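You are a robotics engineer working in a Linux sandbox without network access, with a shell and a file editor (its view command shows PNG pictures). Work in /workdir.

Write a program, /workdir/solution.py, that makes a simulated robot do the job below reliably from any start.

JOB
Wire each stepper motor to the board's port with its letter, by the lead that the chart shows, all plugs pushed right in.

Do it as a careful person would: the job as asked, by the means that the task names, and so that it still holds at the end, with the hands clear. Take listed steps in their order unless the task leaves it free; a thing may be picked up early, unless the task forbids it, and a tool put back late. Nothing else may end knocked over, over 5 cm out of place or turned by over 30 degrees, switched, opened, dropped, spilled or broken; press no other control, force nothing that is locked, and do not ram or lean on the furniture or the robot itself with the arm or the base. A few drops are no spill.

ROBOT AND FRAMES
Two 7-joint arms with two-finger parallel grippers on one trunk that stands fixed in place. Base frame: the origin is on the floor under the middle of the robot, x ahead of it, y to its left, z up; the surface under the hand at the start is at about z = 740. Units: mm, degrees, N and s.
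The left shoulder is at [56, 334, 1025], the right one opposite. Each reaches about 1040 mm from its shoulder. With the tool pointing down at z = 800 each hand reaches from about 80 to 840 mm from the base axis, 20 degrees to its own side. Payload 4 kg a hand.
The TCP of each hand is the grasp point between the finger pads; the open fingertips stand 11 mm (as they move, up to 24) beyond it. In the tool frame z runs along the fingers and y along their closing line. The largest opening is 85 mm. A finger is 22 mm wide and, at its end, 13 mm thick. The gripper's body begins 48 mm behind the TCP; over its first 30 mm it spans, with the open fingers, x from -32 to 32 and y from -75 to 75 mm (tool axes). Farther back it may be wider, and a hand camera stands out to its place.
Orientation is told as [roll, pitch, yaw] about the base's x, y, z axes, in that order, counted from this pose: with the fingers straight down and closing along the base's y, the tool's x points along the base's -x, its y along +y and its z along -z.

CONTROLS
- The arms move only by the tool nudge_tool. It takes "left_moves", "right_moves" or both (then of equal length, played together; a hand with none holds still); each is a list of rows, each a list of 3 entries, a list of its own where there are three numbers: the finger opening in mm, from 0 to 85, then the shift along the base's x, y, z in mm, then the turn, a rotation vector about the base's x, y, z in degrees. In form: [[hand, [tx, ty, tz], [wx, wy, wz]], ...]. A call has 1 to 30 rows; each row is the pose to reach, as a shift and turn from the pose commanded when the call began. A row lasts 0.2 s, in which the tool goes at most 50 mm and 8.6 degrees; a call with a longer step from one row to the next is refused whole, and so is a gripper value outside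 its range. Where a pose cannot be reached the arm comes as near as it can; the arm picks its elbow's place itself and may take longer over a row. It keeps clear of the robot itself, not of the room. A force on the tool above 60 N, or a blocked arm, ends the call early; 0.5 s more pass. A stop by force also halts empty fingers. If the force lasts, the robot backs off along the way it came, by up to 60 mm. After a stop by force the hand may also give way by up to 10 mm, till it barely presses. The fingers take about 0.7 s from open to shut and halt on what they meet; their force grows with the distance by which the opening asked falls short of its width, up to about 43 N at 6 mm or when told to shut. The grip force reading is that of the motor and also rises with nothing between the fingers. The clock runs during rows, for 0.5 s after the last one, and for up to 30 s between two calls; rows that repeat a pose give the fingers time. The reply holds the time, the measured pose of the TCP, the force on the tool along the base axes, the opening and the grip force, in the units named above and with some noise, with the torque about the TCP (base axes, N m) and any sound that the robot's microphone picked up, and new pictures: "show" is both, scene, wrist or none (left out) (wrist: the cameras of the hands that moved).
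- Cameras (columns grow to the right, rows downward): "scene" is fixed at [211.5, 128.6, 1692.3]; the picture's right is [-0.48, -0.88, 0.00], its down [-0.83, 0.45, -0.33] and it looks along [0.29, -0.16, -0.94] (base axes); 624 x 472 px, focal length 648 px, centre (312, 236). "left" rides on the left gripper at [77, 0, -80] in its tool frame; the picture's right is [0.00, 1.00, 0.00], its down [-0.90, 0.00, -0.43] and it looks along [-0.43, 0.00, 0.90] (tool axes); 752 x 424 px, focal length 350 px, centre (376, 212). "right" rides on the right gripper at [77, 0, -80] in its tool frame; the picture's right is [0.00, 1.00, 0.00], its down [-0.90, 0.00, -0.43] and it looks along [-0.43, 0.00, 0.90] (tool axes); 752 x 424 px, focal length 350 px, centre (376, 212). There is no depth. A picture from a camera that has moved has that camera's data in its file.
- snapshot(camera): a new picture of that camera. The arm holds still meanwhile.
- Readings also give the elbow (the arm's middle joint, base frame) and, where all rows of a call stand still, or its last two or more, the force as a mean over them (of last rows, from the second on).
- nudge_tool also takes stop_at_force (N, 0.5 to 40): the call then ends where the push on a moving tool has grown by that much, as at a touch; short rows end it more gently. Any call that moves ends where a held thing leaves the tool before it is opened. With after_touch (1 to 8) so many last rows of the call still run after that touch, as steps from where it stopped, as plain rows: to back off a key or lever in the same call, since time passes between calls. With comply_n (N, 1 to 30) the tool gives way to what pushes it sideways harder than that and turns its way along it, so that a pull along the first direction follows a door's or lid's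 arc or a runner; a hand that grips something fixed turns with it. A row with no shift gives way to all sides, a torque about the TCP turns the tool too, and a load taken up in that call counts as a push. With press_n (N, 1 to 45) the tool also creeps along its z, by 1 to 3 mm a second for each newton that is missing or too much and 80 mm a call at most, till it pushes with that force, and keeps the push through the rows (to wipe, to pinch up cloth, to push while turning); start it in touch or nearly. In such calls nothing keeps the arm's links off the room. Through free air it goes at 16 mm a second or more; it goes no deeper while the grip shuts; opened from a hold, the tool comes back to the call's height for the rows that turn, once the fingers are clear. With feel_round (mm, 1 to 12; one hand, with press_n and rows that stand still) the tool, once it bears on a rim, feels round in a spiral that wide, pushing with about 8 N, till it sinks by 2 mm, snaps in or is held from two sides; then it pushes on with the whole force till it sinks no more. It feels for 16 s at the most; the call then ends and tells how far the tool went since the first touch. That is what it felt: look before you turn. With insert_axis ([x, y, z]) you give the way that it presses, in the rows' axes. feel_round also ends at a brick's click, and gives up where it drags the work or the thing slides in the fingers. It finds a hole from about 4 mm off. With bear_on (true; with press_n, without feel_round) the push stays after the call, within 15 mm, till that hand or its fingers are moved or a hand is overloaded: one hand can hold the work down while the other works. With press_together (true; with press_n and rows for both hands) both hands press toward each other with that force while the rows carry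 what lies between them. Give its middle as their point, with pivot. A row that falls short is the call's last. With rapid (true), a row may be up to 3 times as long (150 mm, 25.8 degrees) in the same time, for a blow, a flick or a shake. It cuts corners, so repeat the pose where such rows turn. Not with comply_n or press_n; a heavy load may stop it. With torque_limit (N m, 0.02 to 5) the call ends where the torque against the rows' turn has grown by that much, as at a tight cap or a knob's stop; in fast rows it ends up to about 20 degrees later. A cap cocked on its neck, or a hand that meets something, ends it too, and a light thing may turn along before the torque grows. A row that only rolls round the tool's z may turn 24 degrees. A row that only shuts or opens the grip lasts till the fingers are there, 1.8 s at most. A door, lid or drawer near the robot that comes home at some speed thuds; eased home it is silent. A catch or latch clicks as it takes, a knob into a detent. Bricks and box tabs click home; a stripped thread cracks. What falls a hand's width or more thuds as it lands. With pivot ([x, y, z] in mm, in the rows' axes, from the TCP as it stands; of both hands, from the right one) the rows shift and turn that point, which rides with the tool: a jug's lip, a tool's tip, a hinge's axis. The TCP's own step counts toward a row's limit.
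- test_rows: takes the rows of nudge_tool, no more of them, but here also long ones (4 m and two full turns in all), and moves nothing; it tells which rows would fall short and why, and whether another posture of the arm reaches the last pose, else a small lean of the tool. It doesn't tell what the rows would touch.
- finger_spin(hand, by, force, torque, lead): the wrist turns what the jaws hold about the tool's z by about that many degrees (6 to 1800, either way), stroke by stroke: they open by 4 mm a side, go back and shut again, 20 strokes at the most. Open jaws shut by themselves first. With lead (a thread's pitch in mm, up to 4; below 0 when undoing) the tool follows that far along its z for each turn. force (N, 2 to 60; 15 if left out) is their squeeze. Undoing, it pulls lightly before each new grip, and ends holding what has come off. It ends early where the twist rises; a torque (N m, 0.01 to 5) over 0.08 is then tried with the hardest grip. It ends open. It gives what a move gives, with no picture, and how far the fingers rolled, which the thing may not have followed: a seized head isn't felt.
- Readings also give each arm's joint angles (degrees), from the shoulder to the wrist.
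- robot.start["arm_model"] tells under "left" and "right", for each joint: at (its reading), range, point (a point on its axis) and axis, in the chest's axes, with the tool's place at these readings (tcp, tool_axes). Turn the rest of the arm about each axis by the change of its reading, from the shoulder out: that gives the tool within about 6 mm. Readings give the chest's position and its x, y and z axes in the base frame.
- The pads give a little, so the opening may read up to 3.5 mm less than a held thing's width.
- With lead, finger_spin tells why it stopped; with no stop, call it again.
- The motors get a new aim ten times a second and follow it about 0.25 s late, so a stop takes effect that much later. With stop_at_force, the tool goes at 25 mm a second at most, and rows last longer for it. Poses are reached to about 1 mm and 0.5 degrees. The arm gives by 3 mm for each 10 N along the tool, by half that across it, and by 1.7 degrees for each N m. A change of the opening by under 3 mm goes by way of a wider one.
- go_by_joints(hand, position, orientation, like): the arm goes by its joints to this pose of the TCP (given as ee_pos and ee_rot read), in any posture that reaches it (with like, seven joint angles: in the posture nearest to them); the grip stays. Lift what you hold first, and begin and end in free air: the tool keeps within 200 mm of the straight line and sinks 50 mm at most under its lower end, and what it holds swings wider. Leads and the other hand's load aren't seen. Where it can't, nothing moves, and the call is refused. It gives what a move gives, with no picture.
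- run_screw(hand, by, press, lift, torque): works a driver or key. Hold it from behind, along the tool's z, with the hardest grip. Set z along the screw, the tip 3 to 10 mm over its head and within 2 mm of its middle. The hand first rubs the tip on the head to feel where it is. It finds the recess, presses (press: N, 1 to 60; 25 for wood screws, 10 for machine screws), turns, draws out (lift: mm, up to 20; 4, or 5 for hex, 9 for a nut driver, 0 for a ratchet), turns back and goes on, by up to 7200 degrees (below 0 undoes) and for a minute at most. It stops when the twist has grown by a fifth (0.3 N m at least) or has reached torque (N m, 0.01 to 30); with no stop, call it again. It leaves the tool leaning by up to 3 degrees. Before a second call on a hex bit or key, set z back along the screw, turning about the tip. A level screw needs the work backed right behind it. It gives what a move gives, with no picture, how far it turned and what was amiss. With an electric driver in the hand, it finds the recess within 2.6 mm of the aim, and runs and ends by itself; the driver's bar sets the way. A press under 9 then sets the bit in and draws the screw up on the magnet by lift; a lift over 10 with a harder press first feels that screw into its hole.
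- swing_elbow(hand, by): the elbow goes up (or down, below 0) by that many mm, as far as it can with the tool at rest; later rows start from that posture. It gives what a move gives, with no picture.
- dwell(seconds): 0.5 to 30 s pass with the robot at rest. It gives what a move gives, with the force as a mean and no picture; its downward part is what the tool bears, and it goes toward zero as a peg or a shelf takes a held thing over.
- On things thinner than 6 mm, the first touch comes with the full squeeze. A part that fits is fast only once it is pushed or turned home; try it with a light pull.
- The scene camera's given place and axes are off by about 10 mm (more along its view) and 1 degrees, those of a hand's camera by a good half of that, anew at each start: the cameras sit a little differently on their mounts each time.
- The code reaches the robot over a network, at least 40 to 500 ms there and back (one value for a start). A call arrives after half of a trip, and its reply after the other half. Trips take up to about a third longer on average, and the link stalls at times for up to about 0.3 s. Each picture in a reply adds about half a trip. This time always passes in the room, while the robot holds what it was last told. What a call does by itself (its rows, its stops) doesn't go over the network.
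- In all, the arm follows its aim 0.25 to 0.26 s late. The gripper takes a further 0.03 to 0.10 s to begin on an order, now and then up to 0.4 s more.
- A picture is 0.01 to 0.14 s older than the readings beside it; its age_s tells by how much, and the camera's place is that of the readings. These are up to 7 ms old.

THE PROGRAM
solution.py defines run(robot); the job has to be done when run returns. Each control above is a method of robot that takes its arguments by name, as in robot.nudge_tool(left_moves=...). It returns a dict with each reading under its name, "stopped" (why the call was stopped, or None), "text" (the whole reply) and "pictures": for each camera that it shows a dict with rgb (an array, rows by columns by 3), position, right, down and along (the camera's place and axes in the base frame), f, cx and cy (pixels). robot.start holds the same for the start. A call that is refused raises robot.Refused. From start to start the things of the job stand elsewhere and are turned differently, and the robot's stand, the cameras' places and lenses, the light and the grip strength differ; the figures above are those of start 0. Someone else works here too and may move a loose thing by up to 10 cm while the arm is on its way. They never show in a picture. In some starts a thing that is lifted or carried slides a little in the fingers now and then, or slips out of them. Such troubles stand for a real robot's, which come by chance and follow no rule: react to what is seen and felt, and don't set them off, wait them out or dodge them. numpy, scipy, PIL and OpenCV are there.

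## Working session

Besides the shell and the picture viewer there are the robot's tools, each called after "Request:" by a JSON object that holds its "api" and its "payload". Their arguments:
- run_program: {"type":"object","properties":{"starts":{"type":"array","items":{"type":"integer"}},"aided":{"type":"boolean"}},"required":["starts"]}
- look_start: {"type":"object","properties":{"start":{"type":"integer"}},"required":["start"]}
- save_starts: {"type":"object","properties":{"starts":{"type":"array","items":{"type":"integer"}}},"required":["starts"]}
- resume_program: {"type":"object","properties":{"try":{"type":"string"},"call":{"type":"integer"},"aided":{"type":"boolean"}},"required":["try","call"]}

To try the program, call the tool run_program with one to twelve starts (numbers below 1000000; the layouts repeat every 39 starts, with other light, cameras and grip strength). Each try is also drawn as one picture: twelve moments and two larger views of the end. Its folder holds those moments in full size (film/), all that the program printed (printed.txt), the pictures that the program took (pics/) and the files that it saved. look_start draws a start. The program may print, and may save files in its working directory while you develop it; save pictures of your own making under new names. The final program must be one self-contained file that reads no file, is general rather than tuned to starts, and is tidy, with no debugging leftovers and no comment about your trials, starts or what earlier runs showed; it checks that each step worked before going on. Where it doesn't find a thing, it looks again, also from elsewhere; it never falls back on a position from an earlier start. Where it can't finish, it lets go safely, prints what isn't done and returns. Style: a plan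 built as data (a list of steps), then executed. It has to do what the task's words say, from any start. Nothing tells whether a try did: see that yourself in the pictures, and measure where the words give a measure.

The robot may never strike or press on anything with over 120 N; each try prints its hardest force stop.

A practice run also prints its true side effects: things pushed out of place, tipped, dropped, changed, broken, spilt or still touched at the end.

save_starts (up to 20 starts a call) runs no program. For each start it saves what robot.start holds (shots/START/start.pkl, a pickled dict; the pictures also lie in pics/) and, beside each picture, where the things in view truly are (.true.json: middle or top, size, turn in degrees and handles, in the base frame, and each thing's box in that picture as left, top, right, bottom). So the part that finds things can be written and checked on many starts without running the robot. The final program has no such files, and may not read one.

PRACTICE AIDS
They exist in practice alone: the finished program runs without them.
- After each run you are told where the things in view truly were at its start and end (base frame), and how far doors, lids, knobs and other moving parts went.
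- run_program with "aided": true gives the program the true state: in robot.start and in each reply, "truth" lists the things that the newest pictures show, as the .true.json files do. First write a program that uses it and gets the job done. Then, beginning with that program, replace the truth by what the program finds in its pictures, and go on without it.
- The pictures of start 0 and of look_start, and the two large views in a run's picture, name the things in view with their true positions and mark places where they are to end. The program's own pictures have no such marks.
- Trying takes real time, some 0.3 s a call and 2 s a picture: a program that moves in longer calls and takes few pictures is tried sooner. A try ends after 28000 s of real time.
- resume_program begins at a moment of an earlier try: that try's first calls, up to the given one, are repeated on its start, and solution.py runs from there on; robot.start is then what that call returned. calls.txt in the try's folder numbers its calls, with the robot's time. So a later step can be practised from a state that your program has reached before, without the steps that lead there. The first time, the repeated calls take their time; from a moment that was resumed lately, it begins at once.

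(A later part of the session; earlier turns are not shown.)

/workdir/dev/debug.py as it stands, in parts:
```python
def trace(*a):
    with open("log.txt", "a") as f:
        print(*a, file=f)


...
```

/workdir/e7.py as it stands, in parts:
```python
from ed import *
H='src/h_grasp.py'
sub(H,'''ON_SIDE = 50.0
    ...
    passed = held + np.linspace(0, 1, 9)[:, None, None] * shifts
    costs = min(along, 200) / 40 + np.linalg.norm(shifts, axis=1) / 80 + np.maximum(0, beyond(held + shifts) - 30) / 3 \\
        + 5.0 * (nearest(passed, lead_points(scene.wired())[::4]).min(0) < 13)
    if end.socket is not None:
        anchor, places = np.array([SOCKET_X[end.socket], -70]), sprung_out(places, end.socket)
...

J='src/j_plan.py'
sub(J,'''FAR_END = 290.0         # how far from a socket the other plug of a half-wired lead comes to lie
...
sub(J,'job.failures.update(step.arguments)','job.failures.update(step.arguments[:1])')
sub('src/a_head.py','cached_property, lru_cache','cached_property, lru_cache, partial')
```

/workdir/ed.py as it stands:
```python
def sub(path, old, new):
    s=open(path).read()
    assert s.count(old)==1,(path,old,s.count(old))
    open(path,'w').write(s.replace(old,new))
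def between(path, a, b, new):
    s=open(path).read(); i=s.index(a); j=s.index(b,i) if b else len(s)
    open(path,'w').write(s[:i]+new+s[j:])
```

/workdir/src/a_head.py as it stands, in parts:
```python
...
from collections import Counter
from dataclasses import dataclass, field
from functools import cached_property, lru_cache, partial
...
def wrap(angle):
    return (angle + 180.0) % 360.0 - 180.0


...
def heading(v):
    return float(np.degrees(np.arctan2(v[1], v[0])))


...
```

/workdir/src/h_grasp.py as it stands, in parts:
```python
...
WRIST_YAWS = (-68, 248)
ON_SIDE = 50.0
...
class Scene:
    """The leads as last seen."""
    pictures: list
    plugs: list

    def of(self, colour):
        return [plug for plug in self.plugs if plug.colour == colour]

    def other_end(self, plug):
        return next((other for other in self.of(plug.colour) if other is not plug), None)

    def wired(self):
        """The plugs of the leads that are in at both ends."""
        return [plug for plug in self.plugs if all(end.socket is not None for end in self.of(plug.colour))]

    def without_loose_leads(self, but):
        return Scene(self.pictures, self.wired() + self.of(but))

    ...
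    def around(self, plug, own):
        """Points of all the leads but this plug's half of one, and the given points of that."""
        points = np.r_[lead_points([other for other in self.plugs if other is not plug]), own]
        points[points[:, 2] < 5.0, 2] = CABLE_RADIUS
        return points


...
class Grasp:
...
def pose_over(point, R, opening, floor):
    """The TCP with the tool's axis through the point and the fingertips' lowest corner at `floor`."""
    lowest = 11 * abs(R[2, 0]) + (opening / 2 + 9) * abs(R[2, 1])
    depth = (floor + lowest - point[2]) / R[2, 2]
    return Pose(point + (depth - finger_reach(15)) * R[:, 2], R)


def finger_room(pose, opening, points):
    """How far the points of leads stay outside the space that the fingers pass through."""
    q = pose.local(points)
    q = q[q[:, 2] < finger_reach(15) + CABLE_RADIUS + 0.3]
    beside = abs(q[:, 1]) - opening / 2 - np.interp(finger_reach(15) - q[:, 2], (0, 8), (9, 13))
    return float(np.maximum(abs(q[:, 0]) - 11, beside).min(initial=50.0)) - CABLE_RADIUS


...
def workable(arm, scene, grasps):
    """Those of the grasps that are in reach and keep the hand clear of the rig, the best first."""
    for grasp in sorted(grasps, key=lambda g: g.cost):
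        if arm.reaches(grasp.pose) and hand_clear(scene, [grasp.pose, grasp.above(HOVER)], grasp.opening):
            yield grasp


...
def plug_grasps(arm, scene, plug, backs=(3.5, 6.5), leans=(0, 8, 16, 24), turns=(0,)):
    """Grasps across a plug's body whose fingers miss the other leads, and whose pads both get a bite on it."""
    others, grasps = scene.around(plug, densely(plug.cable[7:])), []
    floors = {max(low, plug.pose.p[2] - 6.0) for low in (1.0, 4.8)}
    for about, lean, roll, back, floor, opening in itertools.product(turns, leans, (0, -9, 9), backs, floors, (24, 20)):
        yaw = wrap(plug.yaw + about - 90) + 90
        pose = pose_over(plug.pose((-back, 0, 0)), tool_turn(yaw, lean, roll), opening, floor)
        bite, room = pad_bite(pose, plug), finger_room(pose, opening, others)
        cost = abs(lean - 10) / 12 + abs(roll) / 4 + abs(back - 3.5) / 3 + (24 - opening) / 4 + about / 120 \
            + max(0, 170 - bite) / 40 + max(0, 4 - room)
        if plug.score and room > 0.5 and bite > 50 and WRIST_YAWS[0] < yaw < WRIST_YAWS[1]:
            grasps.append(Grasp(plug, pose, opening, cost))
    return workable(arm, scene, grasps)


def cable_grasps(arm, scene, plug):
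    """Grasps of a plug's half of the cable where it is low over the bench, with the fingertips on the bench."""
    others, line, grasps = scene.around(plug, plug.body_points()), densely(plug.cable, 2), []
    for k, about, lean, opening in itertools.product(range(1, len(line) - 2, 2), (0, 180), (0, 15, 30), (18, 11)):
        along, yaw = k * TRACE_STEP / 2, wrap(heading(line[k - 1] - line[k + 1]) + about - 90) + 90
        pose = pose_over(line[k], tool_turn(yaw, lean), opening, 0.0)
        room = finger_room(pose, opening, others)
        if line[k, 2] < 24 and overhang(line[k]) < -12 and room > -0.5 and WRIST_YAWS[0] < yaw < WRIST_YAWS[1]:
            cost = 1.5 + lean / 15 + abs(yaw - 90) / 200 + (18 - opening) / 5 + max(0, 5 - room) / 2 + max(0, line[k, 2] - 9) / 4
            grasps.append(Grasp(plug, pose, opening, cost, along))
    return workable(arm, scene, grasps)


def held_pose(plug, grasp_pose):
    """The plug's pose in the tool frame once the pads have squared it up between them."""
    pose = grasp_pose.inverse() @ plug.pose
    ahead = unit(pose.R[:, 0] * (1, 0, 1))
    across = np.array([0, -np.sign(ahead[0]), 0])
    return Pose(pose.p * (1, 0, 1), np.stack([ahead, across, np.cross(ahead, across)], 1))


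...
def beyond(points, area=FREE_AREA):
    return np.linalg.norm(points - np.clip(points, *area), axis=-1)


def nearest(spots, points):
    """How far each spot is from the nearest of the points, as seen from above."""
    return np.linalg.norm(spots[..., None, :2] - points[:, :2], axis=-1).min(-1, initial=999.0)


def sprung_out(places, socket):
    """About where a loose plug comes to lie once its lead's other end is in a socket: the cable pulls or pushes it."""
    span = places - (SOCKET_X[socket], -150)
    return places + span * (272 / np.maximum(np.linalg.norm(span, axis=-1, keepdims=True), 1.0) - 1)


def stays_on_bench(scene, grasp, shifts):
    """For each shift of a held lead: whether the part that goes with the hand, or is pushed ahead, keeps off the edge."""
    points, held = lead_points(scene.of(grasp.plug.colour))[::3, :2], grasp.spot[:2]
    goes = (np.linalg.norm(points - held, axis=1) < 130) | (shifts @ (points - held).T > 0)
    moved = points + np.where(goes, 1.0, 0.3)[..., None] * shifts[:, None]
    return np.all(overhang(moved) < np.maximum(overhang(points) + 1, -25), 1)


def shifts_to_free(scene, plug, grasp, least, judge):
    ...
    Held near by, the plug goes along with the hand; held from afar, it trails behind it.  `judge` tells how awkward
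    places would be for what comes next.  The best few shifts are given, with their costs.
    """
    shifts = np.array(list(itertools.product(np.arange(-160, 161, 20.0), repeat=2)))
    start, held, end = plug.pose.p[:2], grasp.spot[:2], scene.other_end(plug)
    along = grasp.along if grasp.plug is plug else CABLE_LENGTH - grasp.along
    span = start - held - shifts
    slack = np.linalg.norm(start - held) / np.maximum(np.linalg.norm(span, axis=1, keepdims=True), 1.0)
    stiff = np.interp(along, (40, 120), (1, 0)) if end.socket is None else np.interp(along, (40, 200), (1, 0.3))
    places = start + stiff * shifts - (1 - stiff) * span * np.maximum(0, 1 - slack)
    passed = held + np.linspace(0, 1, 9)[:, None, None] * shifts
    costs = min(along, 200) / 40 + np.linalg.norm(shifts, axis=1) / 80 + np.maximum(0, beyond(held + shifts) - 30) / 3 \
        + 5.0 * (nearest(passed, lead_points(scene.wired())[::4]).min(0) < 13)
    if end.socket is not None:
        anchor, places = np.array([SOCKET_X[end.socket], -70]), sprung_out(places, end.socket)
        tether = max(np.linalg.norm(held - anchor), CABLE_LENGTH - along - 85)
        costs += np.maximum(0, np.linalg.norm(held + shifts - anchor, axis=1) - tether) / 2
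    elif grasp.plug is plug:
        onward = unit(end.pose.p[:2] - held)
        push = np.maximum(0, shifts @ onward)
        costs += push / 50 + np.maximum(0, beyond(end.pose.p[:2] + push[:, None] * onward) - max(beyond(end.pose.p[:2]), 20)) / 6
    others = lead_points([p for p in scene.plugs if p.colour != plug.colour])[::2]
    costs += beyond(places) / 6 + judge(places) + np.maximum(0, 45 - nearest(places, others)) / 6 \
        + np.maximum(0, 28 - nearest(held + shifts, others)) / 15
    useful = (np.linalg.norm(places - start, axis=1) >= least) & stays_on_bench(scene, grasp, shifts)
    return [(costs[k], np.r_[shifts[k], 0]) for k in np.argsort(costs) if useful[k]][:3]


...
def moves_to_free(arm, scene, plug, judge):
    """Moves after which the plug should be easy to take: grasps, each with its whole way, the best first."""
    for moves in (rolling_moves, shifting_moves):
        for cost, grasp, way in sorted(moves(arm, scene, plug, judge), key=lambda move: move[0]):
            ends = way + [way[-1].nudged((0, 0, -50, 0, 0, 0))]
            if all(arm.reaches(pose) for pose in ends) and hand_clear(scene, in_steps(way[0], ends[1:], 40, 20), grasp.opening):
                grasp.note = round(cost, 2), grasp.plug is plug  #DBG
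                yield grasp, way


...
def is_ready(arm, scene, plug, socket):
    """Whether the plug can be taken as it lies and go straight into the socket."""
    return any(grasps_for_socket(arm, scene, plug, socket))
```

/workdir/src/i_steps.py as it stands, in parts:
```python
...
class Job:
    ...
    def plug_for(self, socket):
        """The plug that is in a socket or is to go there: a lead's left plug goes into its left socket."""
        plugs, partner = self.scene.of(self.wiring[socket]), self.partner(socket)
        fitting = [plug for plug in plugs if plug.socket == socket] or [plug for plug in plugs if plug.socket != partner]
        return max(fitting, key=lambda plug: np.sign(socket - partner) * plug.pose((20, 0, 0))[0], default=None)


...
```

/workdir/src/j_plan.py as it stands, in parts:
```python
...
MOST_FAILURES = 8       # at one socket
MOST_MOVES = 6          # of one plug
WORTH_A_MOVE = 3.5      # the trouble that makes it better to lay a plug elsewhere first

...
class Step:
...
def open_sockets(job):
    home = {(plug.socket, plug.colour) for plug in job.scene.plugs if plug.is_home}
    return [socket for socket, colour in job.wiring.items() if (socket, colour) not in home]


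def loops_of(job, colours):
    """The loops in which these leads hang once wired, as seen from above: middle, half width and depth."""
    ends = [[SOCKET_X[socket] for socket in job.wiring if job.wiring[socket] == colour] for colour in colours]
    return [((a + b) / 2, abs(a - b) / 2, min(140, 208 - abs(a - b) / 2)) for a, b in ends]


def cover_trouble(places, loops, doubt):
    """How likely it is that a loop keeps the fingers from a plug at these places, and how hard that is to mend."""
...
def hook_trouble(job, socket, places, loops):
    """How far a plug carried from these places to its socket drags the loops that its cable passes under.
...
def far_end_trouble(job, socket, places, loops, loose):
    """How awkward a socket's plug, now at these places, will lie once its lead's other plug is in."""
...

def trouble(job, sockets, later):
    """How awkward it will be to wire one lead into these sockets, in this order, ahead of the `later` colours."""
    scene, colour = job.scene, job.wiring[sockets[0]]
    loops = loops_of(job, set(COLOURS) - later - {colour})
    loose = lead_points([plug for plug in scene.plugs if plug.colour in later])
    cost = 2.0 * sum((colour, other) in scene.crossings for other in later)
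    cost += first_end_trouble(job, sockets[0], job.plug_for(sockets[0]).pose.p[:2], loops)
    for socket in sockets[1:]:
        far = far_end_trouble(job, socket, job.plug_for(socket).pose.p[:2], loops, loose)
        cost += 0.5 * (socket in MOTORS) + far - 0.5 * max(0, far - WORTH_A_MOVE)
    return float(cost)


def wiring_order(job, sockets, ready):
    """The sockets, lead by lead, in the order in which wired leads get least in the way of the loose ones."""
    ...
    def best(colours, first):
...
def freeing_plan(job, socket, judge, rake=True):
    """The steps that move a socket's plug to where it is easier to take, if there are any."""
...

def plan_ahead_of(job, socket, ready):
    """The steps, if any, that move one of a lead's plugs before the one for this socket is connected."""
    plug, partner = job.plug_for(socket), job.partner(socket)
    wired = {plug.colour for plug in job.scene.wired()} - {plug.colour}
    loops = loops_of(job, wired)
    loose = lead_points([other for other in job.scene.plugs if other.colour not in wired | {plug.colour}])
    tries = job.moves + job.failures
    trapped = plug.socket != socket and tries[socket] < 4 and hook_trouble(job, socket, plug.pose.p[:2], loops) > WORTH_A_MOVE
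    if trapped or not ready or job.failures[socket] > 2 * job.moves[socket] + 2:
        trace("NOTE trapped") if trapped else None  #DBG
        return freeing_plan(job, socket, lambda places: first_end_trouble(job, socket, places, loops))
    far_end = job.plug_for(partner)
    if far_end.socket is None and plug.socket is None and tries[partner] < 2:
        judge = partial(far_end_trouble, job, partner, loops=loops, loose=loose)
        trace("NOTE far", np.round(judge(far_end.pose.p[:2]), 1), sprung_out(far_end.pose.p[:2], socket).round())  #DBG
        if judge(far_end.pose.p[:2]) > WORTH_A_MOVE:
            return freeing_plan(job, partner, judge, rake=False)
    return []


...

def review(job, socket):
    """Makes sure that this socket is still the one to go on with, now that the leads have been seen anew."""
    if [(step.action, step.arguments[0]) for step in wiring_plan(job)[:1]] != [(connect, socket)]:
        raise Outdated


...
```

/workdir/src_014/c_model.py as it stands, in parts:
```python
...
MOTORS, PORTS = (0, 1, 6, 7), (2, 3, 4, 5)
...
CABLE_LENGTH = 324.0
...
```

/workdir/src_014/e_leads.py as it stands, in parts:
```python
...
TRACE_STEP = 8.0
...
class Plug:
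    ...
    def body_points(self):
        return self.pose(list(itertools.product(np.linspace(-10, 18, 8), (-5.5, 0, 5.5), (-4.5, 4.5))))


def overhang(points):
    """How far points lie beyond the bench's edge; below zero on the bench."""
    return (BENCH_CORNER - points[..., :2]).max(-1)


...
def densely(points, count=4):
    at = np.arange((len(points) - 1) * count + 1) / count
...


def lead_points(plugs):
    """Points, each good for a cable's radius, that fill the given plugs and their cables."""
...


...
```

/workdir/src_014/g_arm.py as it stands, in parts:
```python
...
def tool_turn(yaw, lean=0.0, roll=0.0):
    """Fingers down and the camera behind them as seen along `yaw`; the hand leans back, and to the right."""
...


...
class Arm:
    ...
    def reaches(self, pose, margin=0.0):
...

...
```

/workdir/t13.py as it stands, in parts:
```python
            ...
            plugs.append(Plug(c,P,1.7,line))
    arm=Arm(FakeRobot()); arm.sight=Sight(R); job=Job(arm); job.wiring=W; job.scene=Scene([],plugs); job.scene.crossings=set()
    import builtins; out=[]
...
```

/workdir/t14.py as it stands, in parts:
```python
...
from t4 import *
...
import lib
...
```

```bash
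cd /workdir; cat > e8.py <<'E'
from ed import *
H='src/h_grasp.py'
sub(H,'''    plugs: list

    def of(''','''    plugs: list
    lenient: bool = False       # whether the fingers may press other cables aside to get at a plug

    def of(''')
sub(H,'''    others, grasps = scene.around(plug, densely(plug.cable[7:])), []
''','''    others, grasps = scene.around(plug, densely(plug.cable[7:])), []
    bodies = np.concatenate([other.body_points() for other in scene.plugs if other is not plug])
''')
sub(H,'''        if plug.score and room > 0.5 and bite > 50 and WRIST_YAWS[0] < yaw < WRIST_YAWS[1]:
''','''        fits = room > 0.5 or (scene.lenient and finger_room(pose, opening, bodies) > 0.5)
        if plug.score and fits and bite > 50 and WRIST_YAWS[0] < yaw < WRIST_YAWS[1]:
''')
between(H,'def cable_grasps(','def held_pose(','''def cable_grasps(arm, scene, plug):
    """Grasps of a plug's half of the cable where it is over the bench, with the fingertips well below it."""
    others, line, grasps = scene.around(plug, plug.body_points()), densely(plug.cable, 2), []
    for k, about, lean, opening in itertools.product(range(1, len(line) - 2, 2), (0, 180), (0, 15, 30), (18, 11)):
        along, yaw = k * TRACE_STEP / 2, wrap(heading(line[k - 1] - line[k + 1]) + about - 90) + 90
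        pose = pose_over(line[k], tool_turn(yaw, lean), opening, max(0.0, line[k, 2] - 11))
        room = finger_room(pose, opening, others)
        if line[k, 2] < 24 and overhang(line[k]) < -12 and room > -0.5 and WRIST_YAWS[0] < yaw < WRIST_YAWS[1]:
            cost = 1.5 + lean / 15 + abs(yaw - 90) / 200 + (18 - opening) / 5 + max(0, 5 - room) / 2 + max(0, line[k, 2] - 9) / 6
            grasps.append(Grasp(plug, pose, opening, cost, along))
    return workable(arm, scene, grasps)


''')
sub(H,'''    costs = min(along, 200) / 40 + np.linalg.norm(shifts, axis=1) / 80 + np.maximum(0, beyond(held + shifts) - 30) / 3 \\
        + 5.0 * (nearest(passed, lead_points(scene.wired())[::4]).min(0) < 13)
''','''    costs = min(along, 200) / 40 + np.linalg.norm(shifts, axis=1) / 80 + np.maximum(0, beyond(held + shifts) - 30) / 3
''')
sub(H,'''    useful = (np.linalg.norm(places - start, axis=1) >= least) & stays_on_bench(scene, grasp, shifts)
''','''    useful = (np.minimum(np.linalg.norm(places - start, axis=1), np.linalg.norm(shifts, axis=1)) >= least) \\
        & stays_on_bench(scene, grasp, shifts) & (nearest(passed, lead_points(scene.wired())[::4]).min(0) > 11)
''')
sub(H,'''    passed = held + np.linspace(0, 1, 9)[:, None, None] * shifts
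''','''    passed = held + np.linspace(0.1, 1, 10)[:, None, None] * shifts
''')
sub('src/a_head.py','import dataclass, field','import dataclass, field, replace')
J='src/j_plan.py'
sub(J,'''def trouble(job, sockets, later):''','''def far_end_choice(job, socket, loops, loose):
    """The trouble with a lead's far plug if it is left where it lies, and if it is first laid where it does best."""
    place = job.plug_for(socket).pose.p[:2]
    places = np.array([place] + [(place[0], y) for y in (-100, -135, -170, -200)])
    costs = far_end_trouble(job, socket, places, loops, loose)
    return costs[0], costs[1:].min() + WORTH_A_MOVE


def trouble(job, sockets, later):''')
sub(J,'''        far = far_end_trouble(job, socket, job.plug_for(socket).pose.p[:2], loops, loose)
        cost += 0.5 * (socket in MOTORS) + far - 0.5 * max(0, far - WORTH_A_MOVE)
''','''        left, moved = far_end_choice(job, socket, loops, loose)
        cost += 0.5 * (socket in MOTORS) + min(left, moved + cover_trouble(job.plug_for(socket).pose.p[:2], loops, 6))
''')
sub(J,'WORTH_A_MOVE = 3.5 ','WORTH_A_MOVE = 2.5 ')
between(J,'def plan_ahead_of(','def review(','''def plan_from(job, socket, order):
    """The steps that begin with this socket: a move of one of its lead's plugs if that is called for, or the wiring."""
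    arm, scene, plug, partner = job.arm, job.scene, job.plug_for(socket), job.partner(socket)
    wired = {other.colour for other in scene.wired()} - {plug.colour}
    loops, tries = loops_of(job, wired), job.moves + job.failures
    ready, plan = is_ready(arm, scene, plug, socket), []
    trapped = plug.socket is None and tries[socket] < 4 and hook_trouble(job, socket, plug.pose.p[:2], loops) > 3.5
    if trapped or not ready or job.failures[socket] > 2 * job.moves[socket] + 2:
        trace("NOTE trapped") if trapped else None  #DBG
        plan = freeing_plan(job, socket, partial(first_end_trouble, job, socket, loops=loops))
    elif plug.socket is None and job.plug_for(partner).socket is None:
        loose = lead_points([other for other in scene.plugs if other.colour not in wired | {plug.colour}])
        left, moved = far_end_choice(job, partner, loops, loose)
        trace("NOTE far", socket, round(left, 1), round(moved, 1), sprung_out(job.plug_for(partner).pose.p[:2], socket).round())  #DBG
        if left > moved and tries[partner] < 3:
            plan = freeing_plan(job, partner, partial(far_end_trouble, job, partner, loops=loops, loose=loose), rake=False)
        ready = scene.lenient or overhang(sprung_out(job.plug_for(partner).pose.p[:2], socket)) < -5
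    if plan or not ready:
        return plan
    rest = [(Step(review, (s,)), Step(connect, (s,)), Step(survey)) for s in order if s != socket]
    return [Step(connect, (socket,)), Step(survey), *itertools.chain(*rest)]


def wiring_plan(job):
    """The steps that are left, from the leads as they lie.

    Plugs that lie on their side or against the rig are laid free before anything else.  After that the plan begins
    with the first socket that can be worked on; other cables are pressed aside only to finish a lead or as a last resort.
    """
    arm, scene = job.arm, replace(job.scene, lenient=False)
    plugs = {s: job.plug_for(s) for s in open_sockets(job) if job.plug_for(s) and job.failures[s] < MOST_FAILURES}
    ready = {s for s, plug in plugs.items() if is_ready(arm, scene, plug, s)}
    order = wiring_order(job, list(plugs), ready)
    urgent = [s for s in order if s not in ready and job.moves[s] + job.failures[s] < 2
              and (plugs[s].roll > ON_SIDE or plugs[s].pose.p[1] > -60)
              and not is_ready(arm, scene.without_loose_leads(job.wiring[s]), plugs[s], s)]
    begun = [s for s in order[:1] if job.partner(s) not in plugs]
    for sockets, lenient in ((urgent + begun, False), (begun, True), (order, False), (order, True)):
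        job.scene = replace(scene, lenient=lenient)
        for socket in sockets:
            if plan := plan_from(job, socket, order):
                trace("NOTE lenient") if lenient else None  #DBG
                return plan
    return []


''')
E
python3 e8.py; sed -i 's/job.scene.crossings=set()/Scene.crossings=set()/' t13.py
python3 t14.py 014_start61:0,3,4,7,8 014_start46:2,3 014_start41:8,9 014_start42:2,7  2>&1 | cut -c1-200; python3 t13.py
```

```text
== 014_start61 0 (6, 'read ') order 21.8 (1, 2, 0, 4, 3, 7, 6, 5) {0, 1, 2, 3, 4, 6, 7}
  -> [('rake', 5)] 0.9 [-146.  -32.    6.] 12
        28.0 [-98.8, -28.2, 26.1] y90.0 l12.0 r0.0 -> [-99. -64.  26.]
        36.0 [-90.8, -30.1, 26.1] y90.0 l12.0 r0.0 -> [-91. -66.  26.]
== 014_start61 3 (21, 'conn6') order 14.1 (5, 0, 4, 3, 7) {0, 3, 4, 7}
  -> [('lay_', 5)] 0.6 [-162.  -64.    7.] 8
       (np.float64(18.62), True) 68.0 [-80.6, -108.4, 26.3] y159.9 l15.0 r0.0 -> [ -61. -128.   27.]
       (np.float64(18.62), True) 68.0 [-80.6, -108.4, 26.3] y159.9 l15.0 r0.0 -> [ -41. -128.   27.]
== 014_start61 4 (25, 'lay_5') order 15.5 (5, 0, 4, 3, 7) {0, 3, 4, 7}
  -> [('lay_', 5)] 0.6 [-140.  -82.    7.] 8
       (np.float64(25.5), True) 44.0 [-78.5, -125.9, 26.5] y150.8 l30.0 r0.0 -> [ -59. -106.   28.]
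       (np.float64(25.8), True) 60.0 [-73.0, -127.1, 24.3] y158.8 l-0.0 r0.0 -> [-73. -87.  25.]
== 014_start61 7 (40, 'conn3') order 11.3 (7, 5) {7}
  -> [('conn', 7)] 0.1 []
== 014_start61 8 (45, 'conn7') order 13.2 (5,) set()
NOTE trapped
  -> [('lay_', 5)] 1.0 [-153.  -81.    9.] 4
       (np.float64(31.27), False) 100.0 [54.4, -83.8, 29.8] y11.6 l-0.0 r0.0 -> [134. -84.  31.]
       (np.float64(30.35), False) 92.0 [62.2, -82.4, 31.0] y8.6 l-0.0 r0.0 -> [142. -82.  32.]
== 014_start46 2 (15, 'rake5') order 13.0 (5, 4, 0, 7, 3, 1, 2) {1, 2, 3, 4, 7}
  -> [('lay_', 5)] 0.8 [-167.  -65.    7.] 5
       (np.float64(15.48), False) 100.0 [72.4, -104.7, 30.6] y20.6 l-0.0 r0.0 -> [ 112. -125.   32.]
       (np.float64(15.48), False) 100.0 [72.4, -104.7, 30.6] y20.6 l-0.0 r0.0 -> [ 132. -125.   32.]
== 014_start46 3 (19, 'conn5') order 12.9 (5, 4, 0, 7, 3, 1, 2) {1, 2, 3, 4, 7}
  -> [('lay_', 5)] 0.7 [-170.  -72.    7.] 4
       (np.float64(14.83), False) 108.0 [63.5, -106.0, 29.5] y18.7 l-0.0 r0.0 -> [ 83. -46.  31.]
       (np.float64(14.83), False) 108.0 [63.5, -106.0, 29.5] y18.7 l-0.0 r0.0 -> [103. -46.  31.]
== 014_start41 8 (44, 'conn5') order 14.1 (1, 2) {1, 2}
NOTE far 1 8.0 2.5 [ 119. -270.]
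  -> [('lay_', 2)] 1.7 [  74. -248.    6.] 12
       (np.float64(1.74), True) 0.0 [68.5, -243.4, 26.8] y-35.3 l10.0 r-0.0 -> [ 148. -203.   28.]
       (np.float64(1.74), True) 0.0 [68.5, -243.4, 26.8] y-35.3 l10.0 r-0.0 -> [  88. -203.   28.]
== 014_start41 9 (49, 'conn1') order 7.0 (2,) set()
  -> [('lay_', 2)] 0.5 [-128. -377.    6.] 12
       (np.float64(28.1), True) 116.0 [-128.3, -241.4, 24.3] y87.5 l-0.0 r0.0 -> [  32. -121.   25.]
       (np.float64(28.1), True) 116.0 [-128.3, -241.4, 24.3] y87.5 l-0.0 r0.0 -> [  -8. -101.   25.]
== 014_start42 2 (16, 'conn2') order 15.3 (3, 7, 0, 4, 6, 5) {3, 4, 5, 6}
  -> [('rake', 0)] 0.6 [-143.  -48.    7.] 12
        52.0 [-75.2, -55.9, 26.1] y90.0 l12.0 r0.0 -> [-75. -86.  26.]
        44.0 [-82.2, -56.2, 26.6] y90.0 l20.0 r0.0 -> [-82. -86.  27.]
== 014_start42 7 (40, 'conn5') order 6.0 (0, 6) {0, 6}
  -> [('conn', 0)] 0.2 []Traceback (most recent call last):
  File "/workdir/t13.py", line 16, in <module>
    print(i,round(o[1][0]-3,1),''.join(W[s][0]+str(s) for s in o[1][1]),'notready',''.join(str(s) for s in range(8) if s not in o[2]),plan[0].action.__name__[:4],plan[0].arguments[0],end=' | ')
                  ~~~~^^^
IndexError: invalid index to scalar variable.
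```

```bash
cd /workdir; cat > e9.py <<'E'
from ed import *
H='src/h_grasp.py'
sub(H,'''    stiff = np.interp(along, (40, 120), (1, 0)) if end.socket is None else np.interp(along, (40, 200), (1, 0.3))
''','''    stiff = np.interp(along, (40, 130), (1, 0))
''')
sub(H,'''        tether = max(np.linalg.norm(held - anchor), CABLE_LENGTH - along - 85)
        costs += np.maximum(0, np.linalg.norm(held + shifts - anchor, axis=1) - tether) / 2
''','''        before, after = np.linalg.norm(held - anchor), np.linalg.norm(held + shifts - anchor, axis=1)
        costs += np.maximum(0, after - max(before, CABLE_LENGTH - along - 85)) / 2 + np.maximum(0, min(before, 110) - after) / 4
''')
sub(H,'''            if all(arm.reaches(pose) for pose in ends) and hand_clear''','''            if cost > 14 and not scene.lenient:
                break
            if all(arm.reaches(pose) for pose in ends) and hand_clear''')
sub(H,'''    lenient: bool = False       # whether the fingers may press other cables aside to get at a plug''','''    lenient: bool = False       # whether doubtful moves will do, and grasps that press other cables aside''')
E
python3 e9.py; sed -i "s/print(i,round(o\[1\]\[0\]-3,1),''.join(W\[s\]\[0\]+str(s) for s in o\[1\]\[1\]),'notready',''.join(str(s) for s in range(8) if s not in o\[2\])/print(i,round(o[1]-10,1),''.join(str(s) for s in o[2]),'nr',''.join(str(s) for s in range(8) if s not in o[3])/" t13.py
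python3 t14.py 014_start61:3,4,8 014_start46:2,3 014_start41:9  2>&1 | cut -c1-200; python3 t13.py
```

```text
== 014_start61 3 (21, 'conn6') order 14.1 (5, 0, 4, 3, 7) {0, 3, 4, 7}
NOTE lenient
  -> [('conn', 5)] 0.6 [[ -68. -189.   62.]]
== 014_start61 4 (25, 'lay_5') order 15.5 (5, 0, 4, 3, 7) {0, 3, 4, 7}
NOTE lenient
  -> [('conn', 5)] 0.6 [[ -84. -197.   62.]]
== 014_start61 8 (45, 'conn7') order 13.2 (5,) set()
NOTE trapped
NOTE trapped
NOTE lenient
  -> [('lay_', 5)] 1.8 [-153.  -81.    9.] 5
       (np.float64(33.93), False) 68.0 [85.1, -78.1, 36.1] y14.6 l-0.0 r0.0 -> [165. -78.  37.]
       (np.float64(33.93), False) 68.0 [85.1, -78.1, 36.1] y14.6 l-0.0 r0.0 -> [165. -58.  37.]
== 014_start46 2 (15, 'rake5') order 13.0 (5, 4, 0, 7, 3, 1, 2) {1, 2, 3, 4, 7}
NOTE lenient
  -> [('lay_', 5)] 1.1 [-167.  -65.    7.] 6
       (np.float64(16.87), False) 100.0 [72.4, -104.7, 30.6] y20.6 l-0.0 r0.0 -> [  92. -125.   32.]
       (np.float64(16.51), False) 92.0 [79.6, -102.0, 32.8] y20.6 l-0.0 r0.0 -> [ 140. -122.   34.]
== 014_start46 3 (19, 'conn5') order 12.9 (5, 4, 0, 7, 3, 1, 2) {1, 2, 3, 4, 7}
NOTE lenient
  -> [('lay_', 5)] 1.0 [-170.  -72.    7.] 5
       (np.float64(16.4), False) 108.0 [63.5, -106.0, 29.5] y18.7 l-0.0 r0.0 -> [  83. -126.   31.]
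       (np.float64(16.7), False) 92.0 [78.0, -100.9, 34.0] y21.7 l-0.0 r0.0 -> [  98. -121.   35.]
== 014_start41 9 (49, 'conn1') order 7.0 (2,) set()
NOTE lenient
  -> [('lay_', 2)] 0.8 [-128. -377.    6.] 12
       (np.float64(30.73), True) 116.0 [-128.3, -241.4, 24.3] y87.5 l-0.0 r0.0 -> [  32. -121.   25.]
       (np.float64(30.73), True) 116.0 [-128.3, -241.4, 24.3] y87.5 l-0.0 r0.0 -> [-268.  -81.   25.]
0 7.3 37210456 nr  conn 3 | 1 7.2 65407312 nr  conn 6 | 2 10.9 56731204 nr 0 rake 0 | 3 6.2 04127365 nr  conn 0 | 4 8.2 12406573 nr  conn 1 | 5 6.4 04657312 nr  conn 0 | 6 9.6 12564073 nr 56 conn 1 | 7 7.2 73046512 nr 6 rake 6 | 8 5.0 12046573 nr 0 rake 0 | 9 8.7 37120465 nr  conn 3 | 10 4.6 65401273 nr 4 rake 4 | 11 4.3 65401237 nr  conn 6 | 12 5.9 12406537 nr 45 rake 5 | 13 4.3 40126537 nr  conn 4 | 14 4.8 04657312 nr  conn 0 | 15 5.3 04126537 nr  conn 0 | 16 6.2 04651273 nr 56 conn 0 | 17 4.4 04567312 nr  conn 0 | 18 5.7 56734012 nr 67 conn 5 | 19 5.6 65401273 nr  conn 6 | 20 7.0 04651237 nr 4 rake 4 | 21 3.9 04653712 nr 56 rake 6 | 22 9.8 04657312 nr  conn 0 | 23 5.1 12046537 nr  conn 1 | 24 4.1 04657312 nr  conn 0 | 25 8.5 65370412 nr  conn 6 | 26 8.5 73046512 nr  conn 7 | 27 5.1 65403712 nr 4 conn 6 | 28 4.6 04731256 nr  conn 0 | 29 7.6 40657312 nr  conn 4 | 30 4.8 04126537 nr  conn 0 | 31 5.6 04126537 nr 5 conn 0 | 32 8.0 12046573 nr  conn 1 | 33 5.0 12046573 nr  conn 1 | 34 6.8 12046537 nr 024 rake 2 | 35 5.0 65124037 nr 1 rake 1 | 36 7.4 12046573 nr 4 rake 4 | 37 2.5 04567312 nr 4 rake 4 | 38 8.2 65124073 nr  conn 6 | 
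```

```bash
cd /workdir; cat > e10.py <<'E'
from ed import *
H='src/h_grasp.py'; J='src/j_plan.py'
sub(H,'''    lenient: bool = False       # whether doubtful moves will do, and grasps that press other cables aside''','''    leniency: int = 0           # from 1 on the fingers may press other cables aside, from 2 on doubtful moves will do''')
sub(H,'(scene.lenient and finger_room','(scene.leniency > 0 and finger_room')
sub(H,'cost > 14 and not scene.lenient','cost > 14 and scene.leniency < 2')
sub(J,'ready = scene.lenient or','ready = scene.leniency > 1 or')
sub(J,'replace(job.scene, lenient=False)','replace(job.scene, leniency=0)')
sub(J,'''    for sockets, lenient in ((urgent + begun, False), (begun, True), (order, False), (order, True)):
        job.scene = replace(scene, lenient=lenient)''','''    for sockets, leniency in ((urgent + begun, 0), (begun, 1), (order, 0), (order, 1), (order, 2)):
        job.scene = replace(scene, leniency=leniency)''')
sub(J,'trace("NOTE lenient") if lenient else None','trace("NOTE lenient", leniency) if leniency else None')
E
python3 e10.py; cat > seq.sh <<'E'
#!/bin/bash
for d in "$@"; do echo -n "${d:5} "; grep -E "^STEP (conn|lay|rake)|^SETBACK|heard: pop|^felt|^pushed.*\[\]$|^NOTE (round|lenient|trapped)" $d/log.txt | sed -E 's/STEP connect \((.),\)/\1/; s/STEP lay_free \((.),\)/L\1/; s/STEP rake_out \((.),\)/R\1/; s/SETBACK.*/!/; s/^felt.*/f/; s/^pushed.*/m/; s/.*heard: pop.*/POP/; s/NOTE round.*/o/; s/NOTE lenient /~/; s/NOTE trapped/T/' | uniq | tr '\n' ' '; tail -1 $d/printed.txt | cut -c1-90; done
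E
python3 t14.py 014_start46:2 014_start61:3; ./build.sh dev
```

```text
== 014_start46 2 (15, 'rake5') order 13.0 (5, 4, 0, 7, 3, 1, 2) {1, 2, 3, 4, 7}
NOTE far 4 0.0 2.5 [-238.  -59.]
  -> [('conn', 4)] 1.7 []
== 014_start61 3 (21, 'conn6') order 14.1 (5, 0, 4, 3, 7) {0, 3, 4, 7}
NOTE lenient 1
  -> [('conn', 5)] 0.9 [[ -68. -189.   62.]]
1674 solution.py
```

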